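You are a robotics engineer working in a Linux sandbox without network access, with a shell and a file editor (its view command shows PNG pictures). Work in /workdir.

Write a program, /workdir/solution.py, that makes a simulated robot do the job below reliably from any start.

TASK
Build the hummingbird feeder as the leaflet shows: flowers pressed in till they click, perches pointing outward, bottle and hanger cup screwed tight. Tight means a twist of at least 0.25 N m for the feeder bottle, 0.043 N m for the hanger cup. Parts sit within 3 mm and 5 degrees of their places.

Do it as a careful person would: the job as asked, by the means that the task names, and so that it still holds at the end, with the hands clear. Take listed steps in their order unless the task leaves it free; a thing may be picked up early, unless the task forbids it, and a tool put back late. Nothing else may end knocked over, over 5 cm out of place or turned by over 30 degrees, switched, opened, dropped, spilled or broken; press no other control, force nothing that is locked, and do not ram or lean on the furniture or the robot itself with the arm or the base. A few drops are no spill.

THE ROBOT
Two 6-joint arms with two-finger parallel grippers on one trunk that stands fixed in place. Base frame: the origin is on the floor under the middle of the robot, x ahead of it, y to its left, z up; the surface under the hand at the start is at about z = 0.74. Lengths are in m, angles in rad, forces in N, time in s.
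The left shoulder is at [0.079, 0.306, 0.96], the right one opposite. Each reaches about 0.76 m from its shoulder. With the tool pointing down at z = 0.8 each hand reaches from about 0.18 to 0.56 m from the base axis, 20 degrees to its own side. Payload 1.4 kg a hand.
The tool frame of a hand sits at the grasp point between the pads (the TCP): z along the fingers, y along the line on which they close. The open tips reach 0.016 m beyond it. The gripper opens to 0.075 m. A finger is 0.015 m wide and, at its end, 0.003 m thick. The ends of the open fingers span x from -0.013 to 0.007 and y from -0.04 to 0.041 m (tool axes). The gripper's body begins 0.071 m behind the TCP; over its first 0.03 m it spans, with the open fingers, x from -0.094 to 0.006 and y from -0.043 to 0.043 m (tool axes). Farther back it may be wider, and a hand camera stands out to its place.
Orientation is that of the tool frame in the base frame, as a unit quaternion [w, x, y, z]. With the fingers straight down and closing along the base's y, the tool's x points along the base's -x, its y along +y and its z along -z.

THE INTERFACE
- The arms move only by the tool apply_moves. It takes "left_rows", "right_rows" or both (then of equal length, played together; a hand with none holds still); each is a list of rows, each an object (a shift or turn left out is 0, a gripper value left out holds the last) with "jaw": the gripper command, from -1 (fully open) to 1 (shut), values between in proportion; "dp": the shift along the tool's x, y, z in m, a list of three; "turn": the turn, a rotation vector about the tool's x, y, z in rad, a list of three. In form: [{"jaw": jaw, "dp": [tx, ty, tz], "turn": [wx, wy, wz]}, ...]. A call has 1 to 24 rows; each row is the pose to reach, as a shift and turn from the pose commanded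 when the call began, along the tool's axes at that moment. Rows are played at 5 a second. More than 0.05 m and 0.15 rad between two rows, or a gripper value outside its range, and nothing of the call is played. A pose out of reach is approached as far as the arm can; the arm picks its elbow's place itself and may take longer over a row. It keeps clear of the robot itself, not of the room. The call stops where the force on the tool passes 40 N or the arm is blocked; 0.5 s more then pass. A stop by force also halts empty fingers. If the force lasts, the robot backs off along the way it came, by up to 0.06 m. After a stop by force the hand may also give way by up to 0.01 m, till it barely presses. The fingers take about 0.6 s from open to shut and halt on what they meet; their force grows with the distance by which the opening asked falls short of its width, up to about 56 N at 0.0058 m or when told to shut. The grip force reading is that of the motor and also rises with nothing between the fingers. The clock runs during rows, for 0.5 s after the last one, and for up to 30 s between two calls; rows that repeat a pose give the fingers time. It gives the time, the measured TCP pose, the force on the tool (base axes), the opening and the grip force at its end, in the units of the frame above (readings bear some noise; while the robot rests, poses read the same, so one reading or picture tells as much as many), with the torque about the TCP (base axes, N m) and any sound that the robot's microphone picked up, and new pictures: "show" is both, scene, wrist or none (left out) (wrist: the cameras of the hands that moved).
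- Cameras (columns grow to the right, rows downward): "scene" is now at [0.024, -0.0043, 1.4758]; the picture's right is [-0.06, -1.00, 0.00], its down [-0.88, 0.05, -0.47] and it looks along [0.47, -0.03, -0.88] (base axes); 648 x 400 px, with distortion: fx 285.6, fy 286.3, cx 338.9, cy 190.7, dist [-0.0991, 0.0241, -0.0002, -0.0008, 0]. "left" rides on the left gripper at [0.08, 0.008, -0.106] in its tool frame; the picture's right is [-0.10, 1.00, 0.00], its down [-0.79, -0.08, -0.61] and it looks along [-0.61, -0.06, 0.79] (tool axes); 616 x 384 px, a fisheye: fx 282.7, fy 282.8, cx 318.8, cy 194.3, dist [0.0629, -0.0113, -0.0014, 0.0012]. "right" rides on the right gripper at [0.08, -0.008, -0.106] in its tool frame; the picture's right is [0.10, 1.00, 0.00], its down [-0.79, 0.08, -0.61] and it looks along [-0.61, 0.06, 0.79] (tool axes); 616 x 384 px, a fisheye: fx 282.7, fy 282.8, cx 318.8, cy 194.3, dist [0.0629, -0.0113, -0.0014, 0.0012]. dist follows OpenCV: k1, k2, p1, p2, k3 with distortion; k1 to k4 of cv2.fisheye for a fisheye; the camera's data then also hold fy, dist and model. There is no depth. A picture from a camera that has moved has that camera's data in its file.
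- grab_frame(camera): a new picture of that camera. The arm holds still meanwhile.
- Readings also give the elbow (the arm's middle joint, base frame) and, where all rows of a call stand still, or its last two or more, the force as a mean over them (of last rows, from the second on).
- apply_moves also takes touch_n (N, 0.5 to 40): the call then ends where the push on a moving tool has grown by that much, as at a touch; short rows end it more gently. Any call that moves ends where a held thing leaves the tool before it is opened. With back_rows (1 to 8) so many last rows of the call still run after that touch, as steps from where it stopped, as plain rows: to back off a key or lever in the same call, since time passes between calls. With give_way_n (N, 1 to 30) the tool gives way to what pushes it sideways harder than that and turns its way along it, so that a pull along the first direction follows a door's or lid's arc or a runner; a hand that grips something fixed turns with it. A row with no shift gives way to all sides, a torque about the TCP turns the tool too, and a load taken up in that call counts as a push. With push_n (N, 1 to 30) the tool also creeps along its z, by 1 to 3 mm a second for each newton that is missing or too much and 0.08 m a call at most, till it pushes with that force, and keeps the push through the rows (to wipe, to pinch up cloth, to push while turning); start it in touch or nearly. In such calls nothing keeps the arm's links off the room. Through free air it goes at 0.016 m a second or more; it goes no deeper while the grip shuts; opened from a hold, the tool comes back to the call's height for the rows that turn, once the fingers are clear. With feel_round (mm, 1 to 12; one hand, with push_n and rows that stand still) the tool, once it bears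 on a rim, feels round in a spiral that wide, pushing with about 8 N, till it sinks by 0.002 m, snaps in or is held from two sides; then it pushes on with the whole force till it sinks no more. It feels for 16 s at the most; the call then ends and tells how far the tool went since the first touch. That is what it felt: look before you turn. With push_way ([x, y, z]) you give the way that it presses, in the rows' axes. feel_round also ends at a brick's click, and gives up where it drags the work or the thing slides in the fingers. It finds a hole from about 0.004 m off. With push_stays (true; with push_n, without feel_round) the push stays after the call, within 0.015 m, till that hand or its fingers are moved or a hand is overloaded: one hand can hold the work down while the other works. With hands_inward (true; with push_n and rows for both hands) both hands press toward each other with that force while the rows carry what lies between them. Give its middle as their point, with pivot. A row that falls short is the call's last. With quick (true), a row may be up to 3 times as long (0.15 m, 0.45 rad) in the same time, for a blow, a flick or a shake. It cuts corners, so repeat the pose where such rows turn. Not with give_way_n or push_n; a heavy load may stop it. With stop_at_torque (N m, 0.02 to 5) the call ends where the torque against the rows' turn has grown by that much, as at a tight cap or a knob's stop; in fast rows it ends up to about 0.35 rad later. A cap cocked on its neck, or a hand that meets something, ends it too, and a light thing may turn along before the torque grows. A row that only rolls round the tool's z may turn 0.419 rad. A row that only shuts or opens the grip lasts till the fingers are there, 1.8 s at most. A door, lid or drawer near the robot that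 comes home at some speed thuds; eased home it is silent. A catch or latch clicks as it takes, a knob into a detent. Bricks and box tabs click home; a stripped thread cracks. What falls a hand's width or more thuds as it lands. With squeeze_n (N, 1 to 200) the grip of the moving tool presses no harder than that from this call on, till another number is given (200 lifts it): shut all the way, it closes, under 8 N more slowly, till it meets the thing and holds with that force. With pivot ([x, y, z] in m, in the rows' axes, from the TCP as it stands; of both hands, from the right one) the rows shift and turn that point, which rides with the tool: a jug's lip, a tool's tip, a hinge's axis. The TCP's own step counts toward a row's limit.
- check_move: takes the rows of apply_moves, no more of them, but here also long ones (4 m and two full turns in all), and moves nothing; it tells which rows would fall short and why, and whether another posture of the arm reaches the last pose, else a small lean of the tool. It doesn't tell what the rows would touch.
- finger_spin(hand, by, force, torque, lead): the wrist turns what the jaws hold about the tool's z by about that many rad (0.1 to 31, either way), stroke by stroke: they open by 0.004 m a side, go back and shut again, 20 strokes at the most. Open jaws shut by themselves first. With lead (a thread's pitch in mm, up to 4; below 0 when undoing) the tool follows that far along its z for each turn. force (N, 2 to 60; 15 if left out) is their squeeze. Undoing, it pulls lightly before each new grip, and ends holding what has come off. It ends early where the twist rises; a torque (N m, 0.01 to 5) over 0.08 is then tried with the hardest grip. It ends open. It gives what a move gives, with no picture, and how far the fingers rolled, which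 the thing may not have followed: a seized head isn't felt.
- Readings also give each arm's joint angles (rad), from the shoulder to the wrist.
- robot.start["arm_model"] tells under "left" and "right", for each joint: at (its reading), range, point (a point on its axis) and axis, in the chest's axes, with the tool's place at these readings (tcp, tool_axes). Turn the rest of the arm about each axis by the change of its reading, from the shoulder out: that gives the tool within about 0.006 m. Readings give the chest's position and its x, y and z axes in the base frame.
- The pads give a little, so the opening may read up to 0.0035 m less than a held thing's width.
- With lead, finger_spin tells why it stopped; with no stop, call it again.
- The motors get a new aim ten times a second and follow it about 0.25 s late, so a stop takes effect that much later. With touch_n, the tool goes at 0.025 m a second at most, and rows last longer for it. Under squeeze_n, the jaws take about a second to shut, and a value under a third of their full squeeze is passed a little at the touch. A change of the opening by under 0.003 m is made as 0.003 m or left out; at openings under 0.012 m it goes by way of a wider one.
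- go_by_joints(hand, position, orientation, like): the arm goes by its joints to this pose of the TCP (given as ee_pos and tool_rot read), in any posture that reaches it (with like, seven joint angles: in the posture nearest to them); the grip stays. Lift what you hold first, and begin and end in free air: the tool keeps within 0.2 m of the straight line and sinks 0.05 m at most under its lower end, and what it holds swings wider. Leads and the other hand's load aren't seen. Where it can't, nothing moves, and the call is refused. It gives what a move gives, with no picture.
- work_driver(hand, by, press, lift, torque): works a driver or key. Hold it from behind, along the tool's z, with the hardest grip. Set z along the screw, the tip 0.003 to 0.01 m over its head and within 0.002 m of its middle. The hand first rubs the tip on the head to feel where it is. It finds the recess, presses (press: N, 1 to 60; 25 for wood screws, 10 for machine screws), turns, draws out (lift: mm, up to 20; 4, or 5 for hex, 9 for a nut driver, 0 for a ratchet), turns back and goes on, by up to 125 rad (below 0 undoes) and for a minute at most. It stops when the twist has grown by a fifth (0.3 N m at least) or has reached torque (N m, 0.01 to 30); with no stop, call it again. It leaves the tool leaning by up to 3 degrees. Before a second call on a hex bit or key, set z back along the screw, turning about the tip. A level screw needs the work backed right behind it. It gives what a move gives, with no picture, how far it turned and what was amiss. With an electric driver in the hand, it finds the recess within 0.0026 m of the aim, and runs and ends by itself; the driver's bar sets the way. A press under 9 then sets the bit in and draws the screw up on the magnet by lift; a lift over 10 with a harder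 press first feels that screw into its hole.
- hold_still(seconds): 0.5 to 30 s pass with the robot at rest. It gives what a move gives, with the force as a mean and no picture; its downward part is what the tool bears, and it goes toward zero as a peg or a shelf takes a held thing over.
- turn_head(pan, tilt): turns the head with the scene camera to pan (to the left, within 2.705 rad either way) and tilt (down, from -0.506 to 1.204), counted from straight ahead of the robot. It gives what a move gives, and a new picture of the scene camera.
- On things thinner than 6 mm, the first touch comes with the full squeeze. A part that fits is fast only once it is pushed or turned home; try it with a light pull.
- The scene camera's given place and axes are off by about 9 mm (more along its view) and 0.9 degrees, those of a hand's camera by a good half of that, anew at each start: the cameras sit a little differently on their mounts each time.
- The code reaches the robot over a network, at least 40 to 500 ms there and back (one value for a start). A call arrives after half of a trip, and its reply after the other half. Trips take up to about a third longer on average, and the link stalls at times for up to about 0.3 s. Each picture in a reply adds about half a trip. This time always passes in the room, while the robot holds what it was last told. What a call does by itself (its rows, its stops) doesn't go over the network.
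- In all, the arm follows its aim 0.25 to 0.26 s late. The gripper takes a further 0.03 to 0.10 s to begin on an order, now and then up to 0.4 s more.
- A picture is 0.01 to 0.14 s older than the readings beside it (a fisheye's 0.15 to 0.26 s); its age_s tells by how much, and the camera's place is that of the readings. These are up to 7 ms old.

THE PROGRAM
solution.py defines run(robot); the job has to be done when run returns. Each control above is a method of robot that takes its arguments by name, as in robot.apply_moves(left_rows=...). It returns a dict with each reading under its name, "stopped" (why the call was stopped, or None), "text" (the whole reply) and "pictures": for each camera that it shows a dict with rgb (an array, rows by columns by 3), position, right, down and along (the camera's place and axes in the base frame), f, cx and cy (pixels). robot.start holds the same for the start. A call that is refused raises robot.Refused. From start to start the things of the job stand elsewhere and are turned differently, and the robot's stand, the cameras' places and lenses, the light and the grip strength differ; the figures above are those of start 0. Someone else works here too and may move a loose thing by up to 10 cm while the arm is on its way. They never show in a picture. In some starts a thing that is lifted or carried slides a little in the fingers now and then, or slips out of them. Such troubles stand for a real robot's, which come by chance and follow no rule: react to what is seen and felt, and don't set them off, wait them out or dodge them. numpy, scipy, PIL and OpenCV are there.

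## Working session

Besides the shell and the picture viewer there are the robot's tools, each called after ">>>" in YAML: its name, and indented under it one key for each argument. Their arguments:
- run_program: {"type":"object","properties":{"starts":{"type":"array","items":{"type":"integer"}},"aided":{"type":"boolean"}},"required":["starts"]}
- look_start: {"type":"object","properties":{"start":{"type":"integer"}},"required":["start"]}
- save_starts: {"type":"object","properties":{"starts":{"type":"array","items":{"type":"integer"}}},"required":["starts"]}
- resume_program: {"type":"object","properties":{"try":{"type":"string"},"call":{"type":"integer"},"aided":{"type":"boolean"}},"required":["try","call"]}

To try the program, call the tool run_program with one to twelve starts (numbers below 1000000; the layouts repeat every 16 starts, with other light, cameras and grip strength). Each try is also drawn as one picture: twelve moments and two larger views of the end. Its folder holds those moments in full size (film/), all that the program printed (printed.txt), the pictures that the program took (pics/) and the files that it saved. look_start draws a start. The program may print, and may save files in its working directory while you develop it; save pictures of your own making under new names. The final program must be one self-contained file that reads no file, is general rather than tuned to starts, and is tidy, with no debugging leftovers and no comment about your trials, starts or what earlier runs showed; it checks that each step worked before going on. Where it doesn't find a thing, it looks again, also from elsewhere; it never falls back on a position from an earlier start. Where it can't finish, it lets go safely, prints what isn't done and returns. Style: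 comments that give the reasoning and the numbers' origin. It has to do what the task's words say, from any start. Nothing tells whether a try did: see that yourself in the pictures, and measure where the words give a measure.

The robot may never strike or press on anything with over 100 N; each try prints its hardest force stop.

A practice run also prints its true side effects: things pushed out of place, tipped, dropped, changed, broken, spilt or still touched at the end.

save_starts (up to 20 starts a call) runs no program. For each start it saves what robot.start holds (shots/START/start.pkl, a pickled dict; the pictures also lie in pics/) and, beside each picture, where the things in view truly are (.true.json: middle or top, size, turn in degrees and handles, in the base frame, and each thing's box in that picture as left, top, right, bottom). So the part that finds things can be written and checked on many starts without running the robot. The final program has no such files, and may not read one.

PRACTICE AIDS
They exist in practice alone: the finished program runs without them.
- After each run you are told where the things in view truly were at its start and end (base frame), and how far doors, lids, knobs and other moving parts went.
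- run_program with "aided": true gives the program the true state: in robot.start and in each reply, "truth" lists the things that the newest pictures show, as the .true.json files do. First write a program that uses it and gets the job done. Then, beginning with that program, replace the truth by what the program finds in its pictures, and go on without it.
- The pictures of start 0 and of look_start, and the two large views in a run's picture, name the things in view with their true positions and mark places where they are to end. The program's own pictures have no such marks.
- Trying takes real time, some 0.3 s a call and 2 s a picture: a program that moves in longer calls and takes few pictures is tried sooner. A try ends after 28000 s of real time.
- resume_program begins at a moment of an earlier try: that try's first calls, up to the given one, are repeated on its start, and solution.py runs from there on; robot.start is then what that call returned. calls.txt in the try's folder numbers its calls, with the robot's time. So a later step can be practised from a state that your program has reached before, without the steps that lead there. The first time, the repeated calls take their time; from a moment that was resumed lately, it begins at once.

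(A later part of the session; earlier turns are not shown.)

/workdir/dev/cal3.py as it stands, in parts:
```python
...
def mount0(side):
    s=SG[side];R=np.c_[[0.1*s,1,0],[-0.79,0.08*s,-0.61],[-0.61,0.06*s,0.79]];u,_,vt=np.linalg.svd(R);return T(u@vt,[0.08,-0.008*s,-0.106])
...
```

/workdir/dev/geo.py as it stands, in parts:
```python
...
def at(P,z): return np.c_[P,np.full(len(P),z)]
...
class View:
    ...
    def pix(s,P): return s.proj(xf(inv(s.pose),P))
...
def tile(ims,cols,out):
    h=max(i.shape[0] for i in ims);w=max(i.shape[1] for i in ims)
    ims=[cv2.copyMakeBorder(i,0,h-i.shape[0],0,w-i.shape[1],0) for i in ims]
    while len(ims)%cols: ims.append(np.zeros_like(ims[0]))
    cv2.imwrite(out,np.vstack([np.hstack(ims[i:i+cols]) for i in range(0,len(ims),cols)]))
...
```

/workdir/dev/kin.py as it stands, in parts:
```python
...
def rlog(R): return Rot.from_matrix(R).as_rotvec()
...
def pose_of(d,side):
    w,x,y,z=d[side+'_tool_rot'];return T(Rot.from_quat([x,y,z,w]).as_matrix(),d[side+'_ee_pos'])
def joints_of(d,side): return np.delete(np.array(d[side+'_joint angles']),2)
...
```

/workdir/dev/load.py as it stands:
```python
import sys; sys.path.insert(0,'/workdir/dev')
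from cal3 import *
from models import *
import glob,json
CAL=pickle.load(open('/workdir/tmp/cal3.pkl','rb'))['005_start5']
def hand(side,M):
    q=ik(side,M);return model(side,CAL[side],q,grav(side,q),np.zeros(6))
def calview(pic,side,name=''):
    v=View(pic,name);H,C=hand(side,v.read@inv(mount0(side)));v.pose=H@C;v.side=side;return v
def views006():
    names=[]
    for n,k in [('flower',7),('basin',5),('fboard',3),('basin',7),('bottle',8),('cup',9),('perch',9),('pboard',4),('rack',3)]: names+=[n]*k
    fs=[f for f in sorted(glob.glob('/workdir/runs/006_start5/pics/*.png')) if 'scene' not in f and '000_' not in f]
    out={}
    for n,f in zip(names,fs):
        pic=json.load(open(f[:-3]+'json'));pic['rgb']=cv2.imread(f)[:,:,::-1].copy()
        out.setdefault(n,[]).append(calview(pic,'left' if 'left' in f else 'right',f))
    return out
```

>>> run_program:
  starts: [16,17,18,19,20,22,24,25]
  aided: true

```text
start 16: the program ran to its end; ended at 6 s after 3 calls; force stops 0; side effects: none; picture: runs/009_start16/film.png
truly, at the start (base frame, m): feeder basin middle [0.497, -0.066, 0.76], turned 170.0 degrees; feeder cover middle [0.427, 0.24, 0.749], turned -121.0 degrees; feeder perch middle [0.526, -0.517, 0.747], turned 135.0 degrees; feeder perch middle [0.503, -0.237, 0.754], turned 57.0 degrees; feeder perch middle [0.437, -0.424, 0.747], turned -76.0 degrees; feeder flower middle [0.537, 0.044, 0.752], turned 21.0 degrees; feeder flower middle [0.582, 0.303, 0.76], turned 163.0 degrees; feeder flower middle [0.595, 0.153, 0.752], turned -148.0 degrees; feeder bottle middle [0.36, -0.111, 0.767], turned 82.0 degrees; hanger cup middle [0.363, -0.239, 0.763], turned 65.0 degrees; bottle rack middle [0.43, -0.26, 0.755], turned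 -90.0 degrees; flower board middle [0.559, 0.215, 0.752], turned -91.0 degrees; perch board middle [0.555, -0.33, 0.755], turned -90.0 degrees
truly, at the end (base frame, m): feeder basin middle [0.497, -0.066, 0.76], turned 170.0 degrees; feeder cover middle [0.427, 0.24, 0.749], turned -121.0 degrees; feeder perch middle [0.526, -0.517, 0.747], turned 135.0 degrees; feeder perch middle [0.503, -0.237, 0.754], turned 57.0 degrees; feeder perch middle [0.437, -0.424, 0.747], turned -76.0 degrees; feeder flower middle [0.537, 0.044, 0.752], turned 21.0 degrees; feeder flower middle [0.582, 0.303, 0.76], turned 163.0 degrees; feeder flower middle [0.595, 0.153, 0.752], turned -148.0 degrees; feeder bottle middle [0.36, -0.111, 0.767], turned 82.0 degrees; hanger cup middle [0.363, -0.239, 0.763], turned 65.0 degrees; bottle rack middle [0.43, -0.26, 0.755], turned -90.0 degrees; new diaphragm middle [0.46, -0.73, 0.749], turned -90.0 degrees; perch board middle [0.555, -0.33, 0.755], turned -90.0 degrees; flower board middle [0.559, 0.215, 0.752], turned -91.0 degrees

start 17: the program ran to its end; ended at 5 s after 3 calls; force stops 0; side effects: none; picture: runs/009_start17/film.png
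truly, at the start (base frame, m): feeder basin middle [0.469, -0.022, 0.76], turned 91.0 degrees; feeder cover middle [0.338, 0.165, 0.749], turned 26.0 degrees; feeder perch middle [0.54, -0.304, 0.754], turned -51.0 degrees; feeder perch middle [0.364, -0.39, 0.747], turned 105.0 degrees; feeder perch middle [0.495, -0.446, 0.754], turned -161.0 degrees; feeder flower middle [0.485, 0.329, 0.752], turned 28.0 degrees; feeder flower middle [0.302, 0.035, 0.752], turned -11.0 degrees; feeder flower middle [0.458, 0.178, 0.752], turned 105.0 degrees; feeder bottle middle [0.495, -0.15, 0.768], turned -173.0 degrees; hanger cup middle [0.391, -0.426, 0.767], turned 53.0 degrees; bottle rack middle [0.358, -0.231, 0.755], turned -103.0 degrees; perch board middle [0.505, -0.33, 0.755], turned -90.0 degrees; flower board middle [0.512, 0.223, 0.752], turned -101.0 degrees; water filter leaflet middle [0.681, -0.29, 0.873], turned 90.0 degrees
truly, at the end (base frame, m): feeder basin middle [0.469, -0.022, 0.76], turned 91.0 degrees; feeder cover middle [0.338, 0.165, 0.749], turned 26.0 degrees; feeder perch middle [0.54, -0.304, 0.754], turned -51.0 degrees; feeder perch middle [0.364, -0.39, 0.747], turned 105.0 degrees; feeder perch middle [0.495, -0.446, 0.754], turned -161.0 degrees; feeder flower middle [0.485, 0.329, 0.752], turned 28.0 degrees; feeder flower middle [0.302, 0.035, 0.752], turned -11.0 degrees; feeder flower middle [0.458, 0.178, 0.752], turned 105.0 degrees; feeder bottle middle [0.495, -0.15, 0.768], turned -173.0 degrees; hanger cup middle [0.391, -0.426, 0.767], turned 53.0 degrees; bottle rack middle [0.358, -0.231, 0.755], turned -103.0 degrees; perch board middle [0.505, -0.33, 0.755], turned -90.0 degrees; new diaphragm middle [0.41,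 -0.73, 0.749], turned -90.0 degrees; flower board middle [0.512, 0.223, 0.752], turned -101.0 degrees

start 18: the program ran to its end; ended at 8 s after 3 calls; force stops 0; side effects: none; picture: runs/009_start18/film.png
truly, at the start (base frame, m): feeder basin middle [0.584, -0.005, 0.76], turned 0.0 degrees; feeder cover middle [0.437, 0.076, 0.749], turned -97.0 degrees; feeder perch middle [0.62, -0.194, 0.751], turned 97.0 degrees; feeder perch middle [0.632, -0.33, 0.763], turned 62.0 degrees; feeder perch middle [0.413, -0.431, 0.747], turned -140.0 degrees; feeder flower middle [0.482, 0.232, 0.752], turned 18.0 degrees; feeder flower middle [0.559, 0.227, 0.752], turned 167.0 degrees; feeder flower middle [0.42, -0.042, 0.752], turned 5.0 degrees; feeder bottle middle [0.428, -0.244, 0.775], turned 72.0 degrees; hanger cup middle [0.448, -0.095, 0.763], turned 179.0 degrees; bottle rack middle [0.451, -0.247, 0.755], turned -104.0 degrees; perch board middle [0.618, -0.313, 0.755], turned -89.0 degrees; flower board middle [0.602, 0.247, 0.752], turned -101.0 degrees
truly, at the end (base frame, m): feeder basin middle [0.584, -0.005, 0.76], turned 0.0 degrees; feeder cover middle [0.437, 0.076, 0.749], turned -97.0 degrees; feeder perch middle [0.62, -0.194, 0.751], turned 97.0 degrees; feeder perch middle [0.632, -0.33, 0.763], turned 62.0 degrees; feeder perch middle [0.413, -0.431, 0.747], turned -140.0 degrees; feeder flower middle [0.482, 0.232, 0.752], turned 18.0 degrees; feeder flower middle [0.559, 0.227, 0.752], turned 167.0 degrees; feeder flower middle [0.42, -0.042, 0.752], turned 5.0 degrees; feeder bottle middle [0.428, -0.244, 0.775], turned 72.0 degrees; hanger cup middle [0.448, -0.095, 0.763], turned 179.0 degrees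; bottle rack middle [0.451, -0.247, 0.755], turned -104.0 degrees; new diaphragm middle [0.51, -0.68, 0.749], turned -90.0 degrees

start 19: the program ran to its end; ended at 6 s after 3 calls; force stops 0; side effects: none; picture: runs/009_start19/film.png
truly, at the start (base frame, m): feeder basin middle [0.517, -0.108, 0.76], turned -86.0 degrees; feeder cover middle [0.444, 0.091, 0.749], turned -85.0 degrees; feeder perch middle [0.539, -0.451, 0.755], turned 111.0 degrees; feeder perch middle [0.48, -0.55, 0.747], turned -124.0 degrees; feeder perch middle [0.337, -0.277, 0.747], turned -175.0 degrees; feeder flower middle [0.444, 0.19, 0.752], turned -4.0 degrees; feeder flower middle [0.512, 0.286, 0.752], turned -29.0 degrees; feeder flower middle [0.529, 0.196, 0.752], turned -23.0 degrees; feeder bottle middle [0.38, -0.181, 0.768], turned 84.0 degrees; hanger cup middle [0.389, -0.404, 0.767], turned 156.0 degrees; bottle rack middle [0.444, -0.304, 0.755], turned -86.0 degrees; flower board middle [0.568, 0.176, 0.752], turned -86.0 degrees; perch board middle [0.568, -0.368, 0.755], turned -88.0 degrees
truly, at the end (base frame, m): feeder basin middle [0.517, -0.108, 0.76], turned -86.0 degrees; feeder cover middle [0.444, 0.091, 0.749], turned -85.0 degrees; feeder perch middle [0.539, -0.451, 0.755], turned 111.0 degrees; feeder perch middle [0.48, -0.55, 0.747], turned -124.0 degrees; feeder perch middle [0.337, -0.277, 0.747], turned -175.0 degrees; feeder flower middle [0.444, 0.19, 0.752], turned -4.0 degrees; feeder flower middle [0.512, 0.286, 0.752], turned -29.0 degrees; feeder flower middle [0.529, 0.196, 0.752], turned -23.0 degrees; feeder bottle middle [0.38, -0.181, 0.768], turned 84.0 degrees; hanger cup middle [0.389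, -0.404, 0.767], turned 156.0 degrees; bottle rack middle [0.444, -0.304, 0.755], turned -86.0 degrees; perch board middle [0.568, -0.368, 0.755], turned -88.0 degrees; new diaphragm middle [0.46, -0.78, 0.749], turned -90.0 degrees

start 20: the program ran to its end; ended at 5 s after 3 calls; force stops 0; side effects: none; picture: runs/009_start20/film.png
truly, at the start (base frame, m): feeder basin middle [0.46, -0.032, 0.76], turned -166.0 degrees; feeder cover middle [0.457, 0.195, 0.749], turned 37.0 degrees; feeder perch middle [0.566, -0.297, 0.751], turned -167.0 degrees; feeder perch middle [0.626, -0.204, 0.751], turned -91.0 degrees; feeder perch middle [0.526, -0.394, 0.747], turned 23.0 degrees; feeder flower middle [0.653, 0.291, 0.752], turned 4.0 degrees; feeder flower middle [0.601, 0.245, 0.76], turned 149.0 degrees; feeder flower middle [0.576, 0.31, 0.752], turned -147.0 degrees; feeder bottle middle [0.394, -0.251, 0.768], turned -122.0 degrees; hanger cup middle [0.549, -0.143, 0.767], turned -135.0 degrees; bottle rack middle [0.48, -0.26, 0.755], turned -90.0 degrees; new diaphragm middle [0.51, -0.73, 0.749], turned -90.0 degrees; flower board middle [0.61, 0.19, 0.752], turned -90.0 degrees
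truly, at the end (base frame, m): feeder basin middle [0.46, -0.032, 0.76], turned -166.0 degrees; feeder cover middle [0.457, 0.195, 0.749], turned 37.0 degrees; feeder perch middle [0.566, -0.297, 0.751], turned -167.0 degrees; feeder perch middle [0.626, -0.204, 0.751], turned -91.0 degrees; feeder perch middle [0.526, -0.394, 0.747], turned 23.0 degrees; feeder flower middle [0.653, 0.291, 0.752], turned 4.0 degrees; feeder flower middle [0.601, 0.245, 0.76], turned 149.0 degrees; feeder flower middle [0.576, 0.31, 0.752], turned -147.0 degrees; feeder bottle middle [0.394, -0.251, 0.768], turned -122.0 degrees; hanger cup middle [0.549, -0.143, 0.767], turned -135.0 degrees; bottle rack middle [0.48, -0.26, 0.755], turned -90.0 degrees; new diaphragm middle [0.51, -0.73, 0.749], turned -90.0 degrees; perch board middle [0.605, -0.33, 0.755], turned -90.0 degrees

start 22: the program ran to its end; ended at 9 s after 3 calls; force stops 0; side effects: none; picture: runs/009_start22/film.png
truly, at the start (base frame, m): feeder basin middle [0.417, -0.07, 0.76], turned -90.0 degrees; feeder cover middle [0.316, 0.143, 0.749], turned 62.0 degrees; feeder perch middle [0.454, -0.2, 0.751], turned -142.0 degrees; feeder perch middle [0.456, -0.342, 0.765], turned 160.0 degrees; feeder perch middle [0.478, -0.528, 0.747], turned -85.0 degrees; feeder flower middle [0.44, 0.029, 0.752], turned 78.0 degrees; feeder flower middle [0.489, 0.104, 0.752], turned 53.0 degrees; feeder flower middle [0.246, 0.035, 0.752], turned -37.0 degrees; feeder bottle middle [0.242, -0.003, 0.768], turned -73.0 degrees; hanger cup middle [0.32, -0.42, 0.763], turned -170.0 degrees; bottle rack middle [0.33, -0.26, 0.755], turned -90.0 degrees; perch board middle [0.455, -0.33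, 0.755], turned -90.0 degrees; water filter leaflet middle [0.631, -0.29, 0.873], turned 90.0 degrees; flower board middle [0.462, 0.191, 0.752], turned -94.0 degrees; feeder leaflet middle [0.637, 0.153, 0.873], turned -92.0 degrees
truly, at the end (base frame, m): feeder basin middle [0.417, -0.07, 0.76], turned -90.0 degrees; feeder cover middle [0.316, 0.143, 0.749], turned 62.0 degrees; feeder perch middle [0.454, -0.2, 0.751], turned -142.0 degrees; feeder perch middle [0.456, -0.342, 0.765], turned 160.0 degrees; feeder perch middle [0.478, -0.528, 0.747], turned -85.0 degrees; feeder flower middle [0.44, 0.029, 0.752], turned 78.0 degrees; feeder flower middle [0.489, 0.104, 0.752], turned 53.0 degrees; feeder flower middle [0.246, 0.035, 0.752], turned -37.0 degrees; feeder bottle middle [0.242, -0.003, 0.768], turned -73.0 degrees; hanger cup middle [0.32, -0.42, 0.763], turned -170.0 degrees; bottle rack middle [0.33, -0.26, 0.755], turned -90.0 degrees; perch board middle [0.455, -0.33, 0.755], turned -90.0 degrees; new diaphragm middle [0.36, -0.73, 0.749], turned -90.0 degrees; flower board middle [0.462, 0.191, 0.752], turned -94.0 degrees

start 24: the program ran to its end; ended at 8 s after 3 calls; force stops 0; side effects: none; picture: runs/009_start24/film.png
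truly, at the start (base frame, m): feeder basin middle [0.36, 0.009, 0.76], turned -95.0 degrees; feeder cover middle [0.265, 0.178, 0.749], turned -83.0 degrees; feeder perch middle [0.396, -0.25, 0.763], turned -15.0 degrees; feeder perch middle [0.255, -0.398, 0.747], turned 49.0 degrees; feeder perch middle [0.387, -0.17, 0.763], turned -13.0 degrees; feeder flower middle [0.283, 0.27, 0.752], turned 92.0 degrees; feeder flower middle [0.336, 0.201, 0.752], turned 170.0 degrees; feeder flower middle [0.187, 0.082, 0.752], turned 134.0 degrees; feeder bottle middle [0.184, -0.175, 0.768], turned -1.0 degrees; hanger cup middle [0.259, -0.213, 0.771], turned 122.0 degrees; perch board middle [0.404, -0.266, 0.755], turned -78.0 degrees; bottle rack middle [0.25, -0.21, 0.755], turned -100.0 degrees; water filter leaflet middle [0.581, -0.24, 0.873], turned 90.0 degrees; flower board middle [0.385, 0.239, 0.752], turned -95.0 degrees; feeder leaflet middle [0.564, 0.2, 0.873], turned -92.0 degrees
truly, at the end (base frame, m): feeder basin middle [0.36, 0.009, 0.76], turned -95.0 degrees; feeder cover middle [0.265, 0.178, 0.749], turned -83.0 degrees; feeder perch middle [0.396, -0.25, 0.763], turned -15.0 degrees; feeder perch middle [0.255, -0.398, 0.747], turned 49.0 degrees; feeder perch middle [0.387, -0.17, 0.763], turned -13.0 degrees; feeder flower middle [0.283, 0.27, 0.752], turned 92.0 degrees; feeder flower middle [0.336, 0.201, 0.752], turned 170.0 degrees; feeder flower middle [0.187, 0.082, 0.752], turned 134.0 degrees; feeder bottle middle [0.184, -0.175, 0.768], turned -1.0 degrees; hanger cup middle [0.259, -0.213, 0.771], turned 122.0 degrees; new diaphragm middle [0.31, -0.68, 0.749], turned -90.0 degrees; perch board middle [0.404, -0.266, 0.755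], turned -78.0 degrees; bottle rack middle [0.25, -0.21, 0.755], turned -100.0 degrees; flower board middle [0.385, 0.239, 0.752], turned -95.0 degrees; valve leaflet middle [0.579, -0.68, 0.873], turned -90.0 degrees; water filter leaflet middle [0.581, -0.24, 0.873], turned 90.0 degrees

start 25: the program ran to its end; ended at 8 s after 3 calls; force stops 0; side effects: none; picture: runs/009_start25/film.png
truly, at the start (base frame, m): feeder basin middle [0.386, -0.122, 0.76], turned -94.0 degrees; feeder cover middle [0.27, 0.07, 0.749], turned 42.0 degrees; feeder perch middle [0.406, -0.259, 0.755], turned -153.0 degrees; feeder perch middle [0.335, -0.535, 0.747], turned 109.0 degrees; feeder perch middle [0.345, -0.477, 0.747], turned 19.0 degrees; feeder flower middle [0.408, 0.286, 0.752], turned -65.0 degrees; feeder flower middle [0.45, 0.173, 0.752], turned 149.0 degrees; feeder flower middle [0.252, -0.15, 0.752], turned -127.0 degrees; feeder bottle middle [0.214, -0.242, 0.773], turned -100.0 degrees; hanger cup middle [0.235, -0.461, 0.763], turned -76.0 degrees; bottle rack middle [0.28, -0.31, 0.755], turned -90.0 degrees; perch board middle [0.405, -0.362, 0.755], turned -88.0 degrees; flower board middle [0.41, 0.14, 0.752], turned -90.0 degrees; water filter leaflet middle [0.581, -0.34, 0.873], turned 90.0 degrees; feeder leaflet middle [0.589, 0.1, 0.873], turned -89.0 degrees
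truly, at the end (base frame, m): feeder basin middle [0.386, -0.122, 0.76], turned -94.0 degrees; feeder cover middle [0.27, 0.07, 0.749], turned 42.0 degrees; feeder perch middle [0.406, -0.259, 0.755], turned -153.0 degrees; feeder perch middle [0.335, -0.535, 0.747], turned 109.0 degrees; feeder perch middle [0.345, -0.477, 0.747], turned 19.0 degrees; feeder flower middle [0.408, 0.286, 0.752], turned -65.0 degrees; feeder flower middle [0.45, 0.173, 0.752], turned 149.0 degrees; feeder flower middle [0.252, -0.15, 0.752], turned -127.0 degrees; feeder bottle middle [0.214, -0.242, 0.773], turned -100.0 degrees; hanger cup middle [0.235, -0.461, 0.763], turned -76.0 degrees; bottle rack middle [0.28, -0.31, 0.755], turned -90.0 degrees; perch board middle [0.405, -0.362, 0.755], turned -88.0 degrees; water filter leaflet middle [0.581, -0.34, 0.873], turned 90.0 degrees; new diaphragm middle [0.31, -0.78, 0.749], turned -90.0 degrees; flower board middle [0.41, 0.14, 0.752], turned -90.0 degrees
```

```bash
cd /workdir; cat > /tmp/v.py <<'E'
import sys; sys.path.insert(0,'/workdir/dev')
from geo import *
import pickle,json,glob
np.set_printoptions(precision=2,suppress=True,linewidth=190)
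for s in range(16):
    d=pickle.load(open(f'/workdir/shots/{s}/start.pkl','rb'));row=[]
    for cam in('scene','left','right'):
        v=View(d['pictures'][cam]);g=np.stack(np.meshgrid(np.arange(.3,.5,.005),np.arange(-.55,.36,.005)),-1).reshape(-1,2)
        u=v.pix(at(g,.74)).round().astype(int);ok=(u>=0).all(1)&(u<v.rgb.shape[1::-1]).all(1);c=v.img[u[ok,1],u[ok,0]]
        L=np.log(c+4);a=L[:,0]-L[:,1];b=L[:,1]-L[:,2];k=(a>.12)&(a<.55)&(b>.2)&(b<.75)
        row.append(np.r_[np.median(a[k]),np.median(b[k]),np.median(c[k,1])])
    print(s,*row)
ims=[]
for f in sorted(glob.glob('/workdir/runs/009*/data.pkl')):
    v=View(pickle.load(open(f,'rb'))['pics'][-1]['pic']);X,Y=np.meshgrid(np.arange(.8,.08,-.002),np.arange(.55,-.75,-.002),indexing='ij')
    u=v.pix(np.stack([X,Y,X*0+.74],-1)).astype(np.float32);ims.append(cv2.remap(v.rgb,u[...,0],u[...,1],cv2.INTER_CUBIC)[:,:,::-1])
tile(ims,3,'/workdir/tmp/a.png')
E
python /tmp/v.py
```

```text
0 [ 0.32  0.42 95.95] [ 0.34  0.44 95.47] [  0.32   0.42 101.54]
1 [ 0.35  0.5  74.56] [ 0.32  0.4  80.07] [ 0.33  0.41 60.95]
2 [ 0.29  0.38 77.03] [ 0.33  0.34 85.16] [ 0.33  0.43 90.61]
3 [  0.25   0.44 122.87] [  0.26   0.42 123.09] [  0.26   0.39 135.66]
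4 [ 0.3   0.42 69.49] [ 0.33  0.4  91.81] [ 0.3   0.41 78.72]
5 [ 0.28  0.43 93.53] [ 0.28  0.41 96.53] [ 0.28  0.34 86.88]
6 [ 0.27  0.45 80.34] [ 0.35  0.46 93.61] [ 0.33  0.46 76.81]
7 [ 0.35  0.44 94.19] [  0.35   0.39 110.31] [ 0.29  0.33 96.23]
8 [ 0.22  0.38 79.56] [ 0.2   0.32 96.68] [ 0.3   0.44 62.32]
9 [ 0.31  0.44 68.93] [ 0.22  0.38 81.43] [  0.25   0.35 103.91]
10 [ 0.35  0.52 91.02] [ 0.36  0.54 96.61] [ 0.31  0.34 55.02]
11 [ 0.3   0.45 78.33] [ 0.28  0.39 97.16] [ 0.35  0.47 82.02]
12 [ 0.28  0.37 83.86] [ 0.3   0.38 95.2 ] [ 0.3   0.41 89.6 ]
13 [ 0.32  0.42 98.03] [  0.32   0.37 128.38] [ 0.32  0.41 96.29]
14 [ 0.29  0.46 87.68] [ 0.27  0.44 90.4 ] [ 0.27  0.43 81.5 ]
15 [  0.36   0.46 100.61] [  0.32   0.43 120.88] [  0.35   0.4  116.96]
```

View /workdir/tmp/a.png

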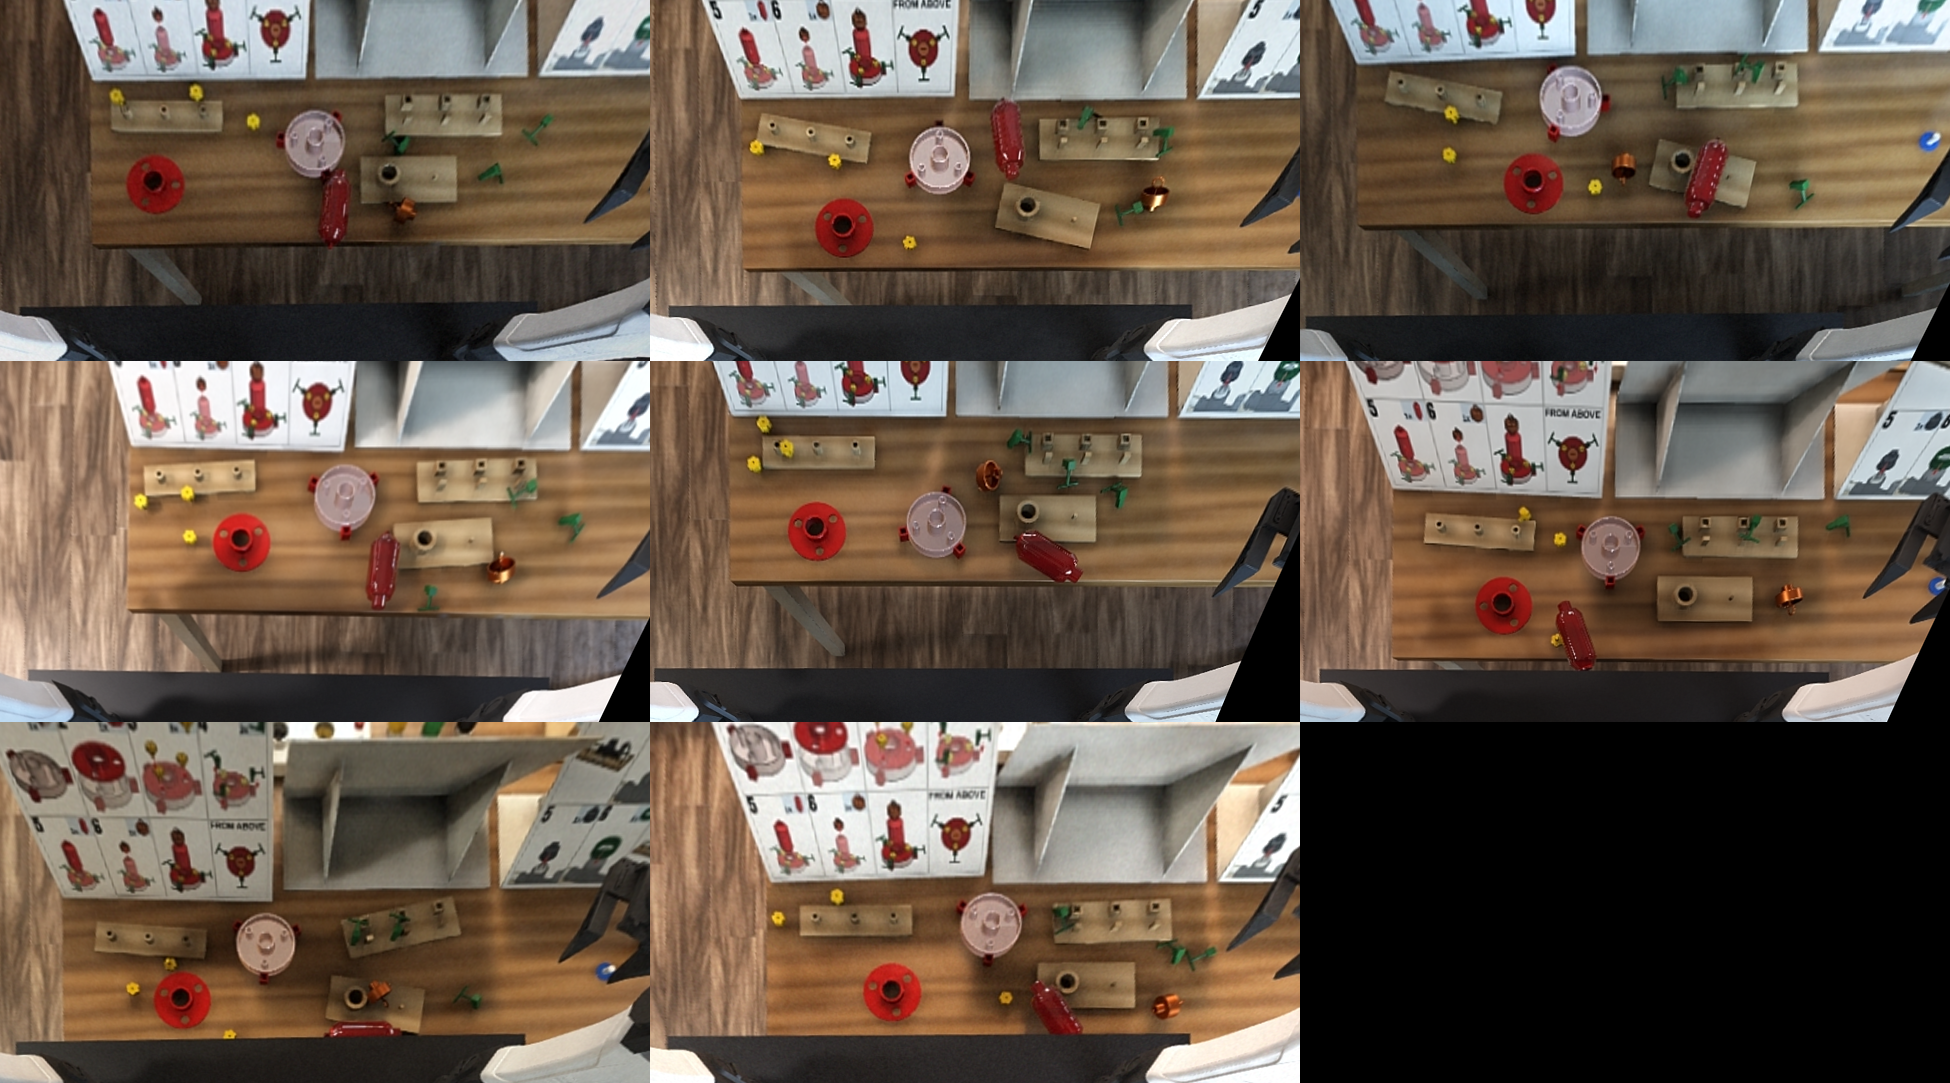

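```bash
cd /workdir; cat > /tmp/v.py <<'E'
import sys; sys.path.insert(0,'/workdir/dev')
from load import *
ims=[]
def show(im,s=1.0):
    L=np.log(cv2.GaussianBlur(im.astype(np.float32),(0,0),s)+4);a=L[...,0]-L[...,1];b=L[...,1]-L[...,2]
    k=(a>.12)&(a<.55)&(b>.25)&(b<.75);a0,b0=np.median(a[k]),np.median(b[k])
    cm=lambda x:cv2.applyColorMap(np.clip(x*127+128,0,255).astype(np.uint8),cv2.COLORMAP_TURBO)
    return [im[:,:,::-1],cm((a-a0)/.25),cm((b-b0)/.5)]
for f in sorted(glob.glob('/workdir/runs/009*/data.pkl'))[5:7]:
    v=View(pickle.load(open(f,'rb'))['pics'][-1]['pic']);X,Y=np.meshgrid(np.arange(.8,.08,-.002),np.arange(.55,-.75,-.002),indexing='ij')
    u=v.pix(np.stack([X,Y,X*0+.74],-1)).astype(np.float32);ims+=show(cv2.remap(v.rgb,u[...,0],u[...,1],cv2.INTER_CUBIC),1.5)
V=views006()
ims+=show(V['pboard'][0].rgb)+show(V['rack'][1].rgb)
tile(ims,3,'/workdir/tmp/a.png')
E
python /tmp/v.py
```

```text
(no output)
```

View /workdir/tmp/a.png

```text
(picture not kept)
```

```bash
cd /workdir; cat > /tmp/v.py <<'E'
import sys; sys.path.insert(0,'/workdir/dev')
from load import *
d=pickle.load(open('/workdir/runs/005_start5/data.pkl','rb'))
side='left';o=[]
for p in d['pics']:
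    if p['cam']==side:
        v=View(p['pic']);M=pose_of(p['read'],side);q=joints_of(p['read'],side)
        E=inv(M)@fk(side,q);F=inv(M)@v.read;G=inv(fk(side,q))@v.read
        o.append(np.r_[E[:3,3],rlog(E[:3,:3]),F[:3,3],rlog(F[:3,:3].T@mount0(side)[:3,:3]),G[:3,3],rlog(G[:3,:3].T@mount0(side)[:3,:3])]*1e3)
o=np.array(o);print(o.std(0).reshape(3,6));print(o.mean(0).reshape(3,6))
print({k:v for k,v in d['pics'][5]['pic'].items() if k!='rgb'});print({k:v for k,v in d['log'][8]['r'].items() if k!='truth'})
E
python /tmp/v.py; sed -n 1,60p runs/008*/printed.txt
```

```text
[[0.25 0.2  0.25 0.91 0.92 1.19]
 [0.33 0.35 0.2  1.14 1.15 1.15]
 [0.37 0.37 0.25 1.16 1.13 1.24]]
[[   0.01    0.01   -0.02    0.04   -0.3    -0.35]
 [  79.26    7.86 -106.91    2.56   -1.92    3.44]
 [  79.21    7.88 -106.91    2.26   -1.72    3.16]]
{'position': array([0.35, 0.22, 0.87]), 'right': array([ 0.9 , -0.44, -0.06]), 'down': array([-0.04, -0.22,  0.98]), 'along': array([-0.44, -0.87, -0.21]), 'f': 282.7, 'cx': 318.8, 'cy': 194.3, 'fy': 282.8, 'dist': array([ 0.06, -0.01, -0.  ,  0.  ]), 'model': 'fisheye', 'age_s': 0.23}
{'stopped': None, 'text': "time_s: 23.2\nleft_ee_pos: [0.3295, 0.1078, 0.8798]\nleft_tool_rot: [0.004, 0.951, 0.273, -0.146]\nleft_force: [-1.4, 0.4, -0.2]\nleft_mean force: [-0.17, -0.39, -0.56]\nleft_moment: [-0.02, -0.01, 0.02]\nleft_width: 0.0749\nleft_finger_force: 0.1\nleft_joint angles: [0.621, 0.382, 0.0, 1.756, 1.183, 1.337, -1.983]\nleft_elbow: [0.1559, 0.2309, 1.205]\nright_ee_pos: [0.2713, -0.4513, 0.9595]\nright_tool_rot: [-0.003, 0.001, 1.0, -0.001]\nright_force: [1.3, 0.0, 0.2]\nright_mean force: [0.44, -0.36, 0.31]\nright_moment: [0.01, 0.0, 0.0]\nright_width: 0.0749\nright_finger_force: 0.1\nright_joint angles: [-0.532, 0.101, 0.0, 1.803, 1.243, 1.576, -0.531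]\nright_elbow: [0.0999, -0.3239, 1.2229]\nleft joints allow a turn about the tool's z of: [0.0, -4.189]\nchest position: [0.0, -0.0001, 0.9601]\nchest axes: [[1.0, 0.0, 0.0], [0.0, 1.0, 0.0], [0.0, 0.0, 1.0]]\nhead pan, tilt: [-0.002, 1.15]", 'time_s': 23.2, 'left_ee_pos': [0.3295, 0.1078, 0.8798], 'left_tool_rot': [0.004, 0.951, 0.273, -0.146], 'left_force': [-1.4, 0.4, -0.2], 'left_mean force': [-0.17, -0.39, -0.56], 'left_moment': [-0.02, -0.01, 0.02], 'left_width': 0.0749, 'left_finger_force': 0.1, 'left_joint angles': [0.621, 0.382, 0.0, 1.756, 1.183, 1.337, -1.983], 'left_elbow': [0.1559, 0.2309, 1.205], 'right_ee_pos': [0.2713, -0.4513, 0.9595], 'right_tool_rot': [-0.003, 0.001, 1.0, -0.001], 'right_force': [1.3, 0.0, 0.2], 'right_mean force': [0.44, -0.36, 0.31], 'right_moment': [0.01, 0.0, 0.0], 'right_width': 0.0749, 'right_finger_force': 0.1, 'right_joint angles': [-0.532, 0.101, 0.0, 1.803, 1.243, 1.576, -0.531], 'right_elbow': [0.0999, -0.3239, 1.2229], "left joints allow a turn about the tool's z of": [0.0, -4.189], 'chest position': [0.0, -0.0001, 0.9601], 'chest axes': [[1.0, 0.0, 0.0], [0.0, 1.0, 0.0], [0.0, 0.0, 1.0]], 'head pan, tilt': [-0.002, 1.15]}
k2 cmd [ 8. 26. 26. 14. 12. 14.] q [ 7.2 16.2 17.2 12.7 11.9  7.8] p [-12.1   2.4  -6.7] [0.1, 0.3, -0.4] [0.01, -0.01, -0.01]
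k2.2 cmd [ 8.8 28.6 28.6 15.4 13.2 15.4] q [ 7.1 19.7 24.8 13.3 11.4 10.8] p [-15.9   3.   -8.9] [0.0, -0.4, -0.5] [0.01, -0.01, -0.03]
k2.4 cmd [ 9.6 31.2 31.2 16.8 14.4 16.8] q [ 5.8 19.7 27.7 12.5 12.2 10.5] p [-16.8   3.7  -9.4] [-0.1, -0.8, -0.3] [0.02, -0.02, 0.02]
k2.6 cmd [10.4 33.8 33.8 18.2 15.6 18.2] q [ 5.8 27.9 29.7 18.  14.4 12.5] p [-20.    4.8 -11.3] [-1.7, -0.2, 0.5] [0.02, 0.02, 0.0]
k1.6 cmd [ 6.4 20.8 20.8 11.2  9.6 11.2] q [ 8.4 25.4 28.4 14.6 14.4 11.7] p [-18.4   3.8 -10.7] [0.4, 1.4, -0.3] [0.01, 0.01, -0.02]
k1 cmd [ 4. 13. 13.  7.  6.  7.] q [ 3.9 25.9 21.2  9.7 10.7 10.5] p [-14.4   3.5 -10.2] [0.0, -0.3, -1.0] [-0.01, 0.0, -0.01]
k0.6 cmd [2.4 7.8 7.8 4.2 3.6 4.2] q [ 3.7 23.  17.1  7.4  9.2 10.3] p [-11.8   2.7  -8.7] [-0.6, -0.4, -1.1] [0.0, 0.01, -0.04]
k0.4 cmd [1.6 5.2 5.2 2.8 2.4 2.8] q [ 3.8 17.  12.4  4.7  7.7  7.8] p [-8.7  1.8 -6.5] [-0.2, -0.6, -1.1] [-0.01, 0.01, -0.01]
k0.2 cmd [0.8 2.6 2.6 1.4 1.2 1.4] q [ 1.9 16.7  9.3  4.9  7.2  6. ] p [-7.3  1.9 -6.1] [1.0, -0.3, -0.1] [0.01, 0.0, -0.01]
k0 cmd [ 0.  0.  0. -0.  0.  0.] q [ 1.7 14.2  5.5  1.7  3.2  5.7] p [-4.7  0.8 -4.9] [0.9, 0.0, -0.7] [0.02, 0.0, 0.01]
k-0.2 cmd [-0.8 -2.6 -2.6 -1.4 -1.2 -1.4] q [ 1.8 12.5  1.6  2.   2.7  5.8] p [-3.3  0.2 -3.9] [1.6, -0.7, -0.7] [0.04, 0.04, 0.01]
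k-0.4 cmd [-1.6 -5.2 -5.2 -2.8 -2.4 -2.8] q [-0.  12.1  1.1  1.8  0.5  1.5] p [-2.5  0.8 -3.5] [0.1, 0.5, -0.4] [0.0, -0.01, 0.04]
k-0.6 cmd [-2.4 -7.8 -7.8 -4.2 -3.6 -4.2] q [ 0.6  5.3 -2.3 -0.4  2.8  2.1] p [ 0.3  0.2 -1.1] [-1.2, -0.6, -0.5] [0.0, -0.02, -0.02]
k0.5 cmd [2.  6.5 6.5 3.5 3.  3.5] q [ 1.5  5.1  1.5 -0.   2.4  1.5] p [-1.4  0.2 -1.7] [0.8, -0.4, -0.1] [-0.01, 0.01, -0.01]
k1 cmd [ 4. 13. 13.  7.  6.  7.] q [ 1.4  5.2 10.7  3.7  6.4  1.5] p [-5.7  1.8 -3.1] [0.0, -1.0, 0.0] [-0.01, 0.0, -0.01]
k1.2 cmd [ 4.8 15.6 15.6  8.4  7.2  8.4] q [ 2.   6.4 13.6  5.   5.   2. ] p [-7.1  1.6 -3.6] [0.6, 0.9, -0.1] [0.01, 0.01, 0.0]
k1.4 cmd [ 5.6 18.2 18.2  9.8  8.4  9.8] q [ 1.9  7.4 18.7  5.5  9.2  3.9] p [-9.1  2.8 -4.8] [-0.1, 0.2, 0.8] [0.01, 0.03, 0.02]
k1.6 cmd [ 6.4 20.8 20.8 11.2  9.6 11.2] q [ 3.4  7.3 20.   3.4  9.2  4.5] p [-9.6  2.5 -5.2] [-0.4, -0.4, 0.7] [-0.03, -0.03, -0.01]
k1.8 cmd [ 7.2 23.4 23.4 12.6 10.8 12.6] q [ 5.4 11.9 20.   7.4  9.2  5.5] p [-11.2   2.3  -6. ] [-0.8, 0.2, -0.1] [0.01, 0.0, -0.02]
k1.8 cmd [ 7.2 23.4 23.4 12.6 10.8 12.6] q [ 5.5 11.8 20.5  8.   9.2  5.6] p [-11.4   2.3  -6.1] [0.2, 0.7, 0.0] [-0.01, 0.0, 0.0]
low cmd [ 0.  0.  0.  0.  0. -0.] q [  3.4 -12.4  -2.4   5.4   7.9   4.4] p [ 2.4 -0.4  4.2] [0.1, -0.6, 1.4] [0.0, 0.02, 0.03]
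dz10 cmd [  0.   26.7   6.1 -32.8   0.    0. ] q [  2.2  13.7  -0.2 -26.    8.1   4.2] p [ 3.5 -0.4 -5.3] [-0.4, -0.4, 1.0] [0.03, 0.01, 0.0]
dz15 cmd [  0.   40.4   8.6 -49.    0.    0. ] q [  2.4  27.5   4.4 -42.8   7.9   3.3] p [  3.   -0.4 -10.6] [0.2, -0.4, 1.4] [0.0, -0.02, -0.01]
dz20 cmd [  0.   54.3  10.7 -65.    0.    0. ] q [  2.1  28.    5.3 -45.7   8.1   4.1] p [  3.2  -0.3 -11. ] [-0.7, -0.9, 5.2] [0.02, -0.02, -0.01]
dz25 cmd [  0.   68.4  12.5 -80.9   0.    0. ] q [  2.5  29.7   5.  -46.1   8.1   3.5] p [  3.3  -0.5 -11.4] [-0.6, 0.4, 9.1] [0.04, -0.02, 0.07]
dz30 cmd [  0.   82.7  13.8 -96.5   0.    0. ] q [  2.3  32.    4.  -45.9   7.9   3.2] p [  3.3  -0.4 -11.8] [-1.7, 0.0, 11.4] [-0.02, -0.08, 0.0]
dz40 cmd [   0.   111.9   15.4 -127.3    0.     0. ] q [  1.9  37.1  -2.4 -40.3   7.2   1.9] p [  3.1  -0.3 -12.3] [-2.5, -0.2, 17.6] [0.0, -0.1, 0.01]
dz50 cmd [   0.   141.9   15.4 -157.4    0.     0. ] q [  1.7  45.7 -12.6 -31.5   7.5   1.7] p [  3.6  -0.2 -13.1] [-2.4, 1.2, 24.1] [0.0, -0.15, 0.02]
dz60 cmd [   0.   172.6   14.  -186.6    0.     0. ] q [  1.4  52.8 -19.  -25.3   6.8   1.5] p [  3.4  -0.2 -13.9] [-2.7, 1.5, 31.0] [0.0, -0.21, 0.03]
dz70 cmd [   0.   203.9   11.  -214.9    0.     0. ] q [  0.7  67.6 -26.6 -18.6   7.2   0.7] p [  1.8   0.5 -17.2] [-2.8, 1.3, 35.1] [0.0, -0.22, 0.03]
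low cmd [0. 0. 0. 0. 0. 0.] q [  3.4 -12.7 -10.7   5.1   5.9   0.9] p [ 5.6 -1.3  5.5] [0.1, -0.6, -0.2] [0.02, 0.0, -0.02]
STOP  stopped in row 6 (left hand): the force on the tool changed by as much as was asked; the commanded pose now lies on the row's line, as far along as the tool got
touch cmd [  0.7  28.6   0.3 -39.6   6.6   0.6] q [  0.6  28.1   0.8 -40.5   6.9   0.6] p [  3.8   0.  -10.1] [0.8, -0.8, 2.1] [0.02, -0.03, 0.01]
time_s: 42.1
left_ee_pos: [0.3638, 0.22, 0.7549]
left_tool_rot: [0.006, 0.0, 1.0, 0.002]
left_force: [0.8, -0.8, 2.1]
left_moment: [0.02, -0.03, 0.01]
left_width: 0.0
left_finger_force: 38.1
left_joint angles: [0.229, 0.628, 0.0, 1.965, 0.536, 1.578, 0.229]
left_elbow: [0.2308, 0.2599, 1.1739]
right_ee_pos: [0.2702, -0.4502, 0.9592]
right_tool_rot: [-0.003, 0.001, 1.0, -0.001]
right_force: [-0.2, -0.4, -0.4]
right_moment: [0.01, -0.02, -0.01]
right_width: 0.0749
right_finger_force: 0.1
right_joint angles: [-0.531, 0.098, 0.0, 1.808, 1.241, 1.576, -0.529]
right_elbow: [0.0993, -0.3229, 1.2232]
left joints allow a turn about the tool's z of: [2.443, -1.92]
chest position: [0.0, -0.0001, 0.9601]
chest axes: [[1.0, 0.0, 0.0], [0.0, 1.0, 0.0], [0.0, 0.0, 1.0]]
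head pan, tilt: [-0.215, 1.127]
stopped in row 6 (left hand): the force on the tool changed by as much as was asked; the commanded pose now lies on the row's line, as far along as the tool got
still cmd [  0.7  28.6   0.3 -39.6   6.6   0.6] q [  0.6  28.2   0.6 -40.4   5.9   0.5] p [  3.9   0.  -10.1] [0.2, -0.8, 0.5] [-0.01, -0.04, 0.03]
push cmd [  0.7  28.6   0.3 -39.6   6.6   0.6] q [  0.6  34.6  -0.5 -45.2   6.9   0.6] p [  4.1  -0.1 -12. ] [-2.2, 1.2, 14.9] [0.04, -0.05, 0.02]
time_s: 46.4
left_ee_pos: [0.3641, 0.2199, 0.753]
left_tool_rot: [0.006, 0.0, 1.0, 0.002]
```

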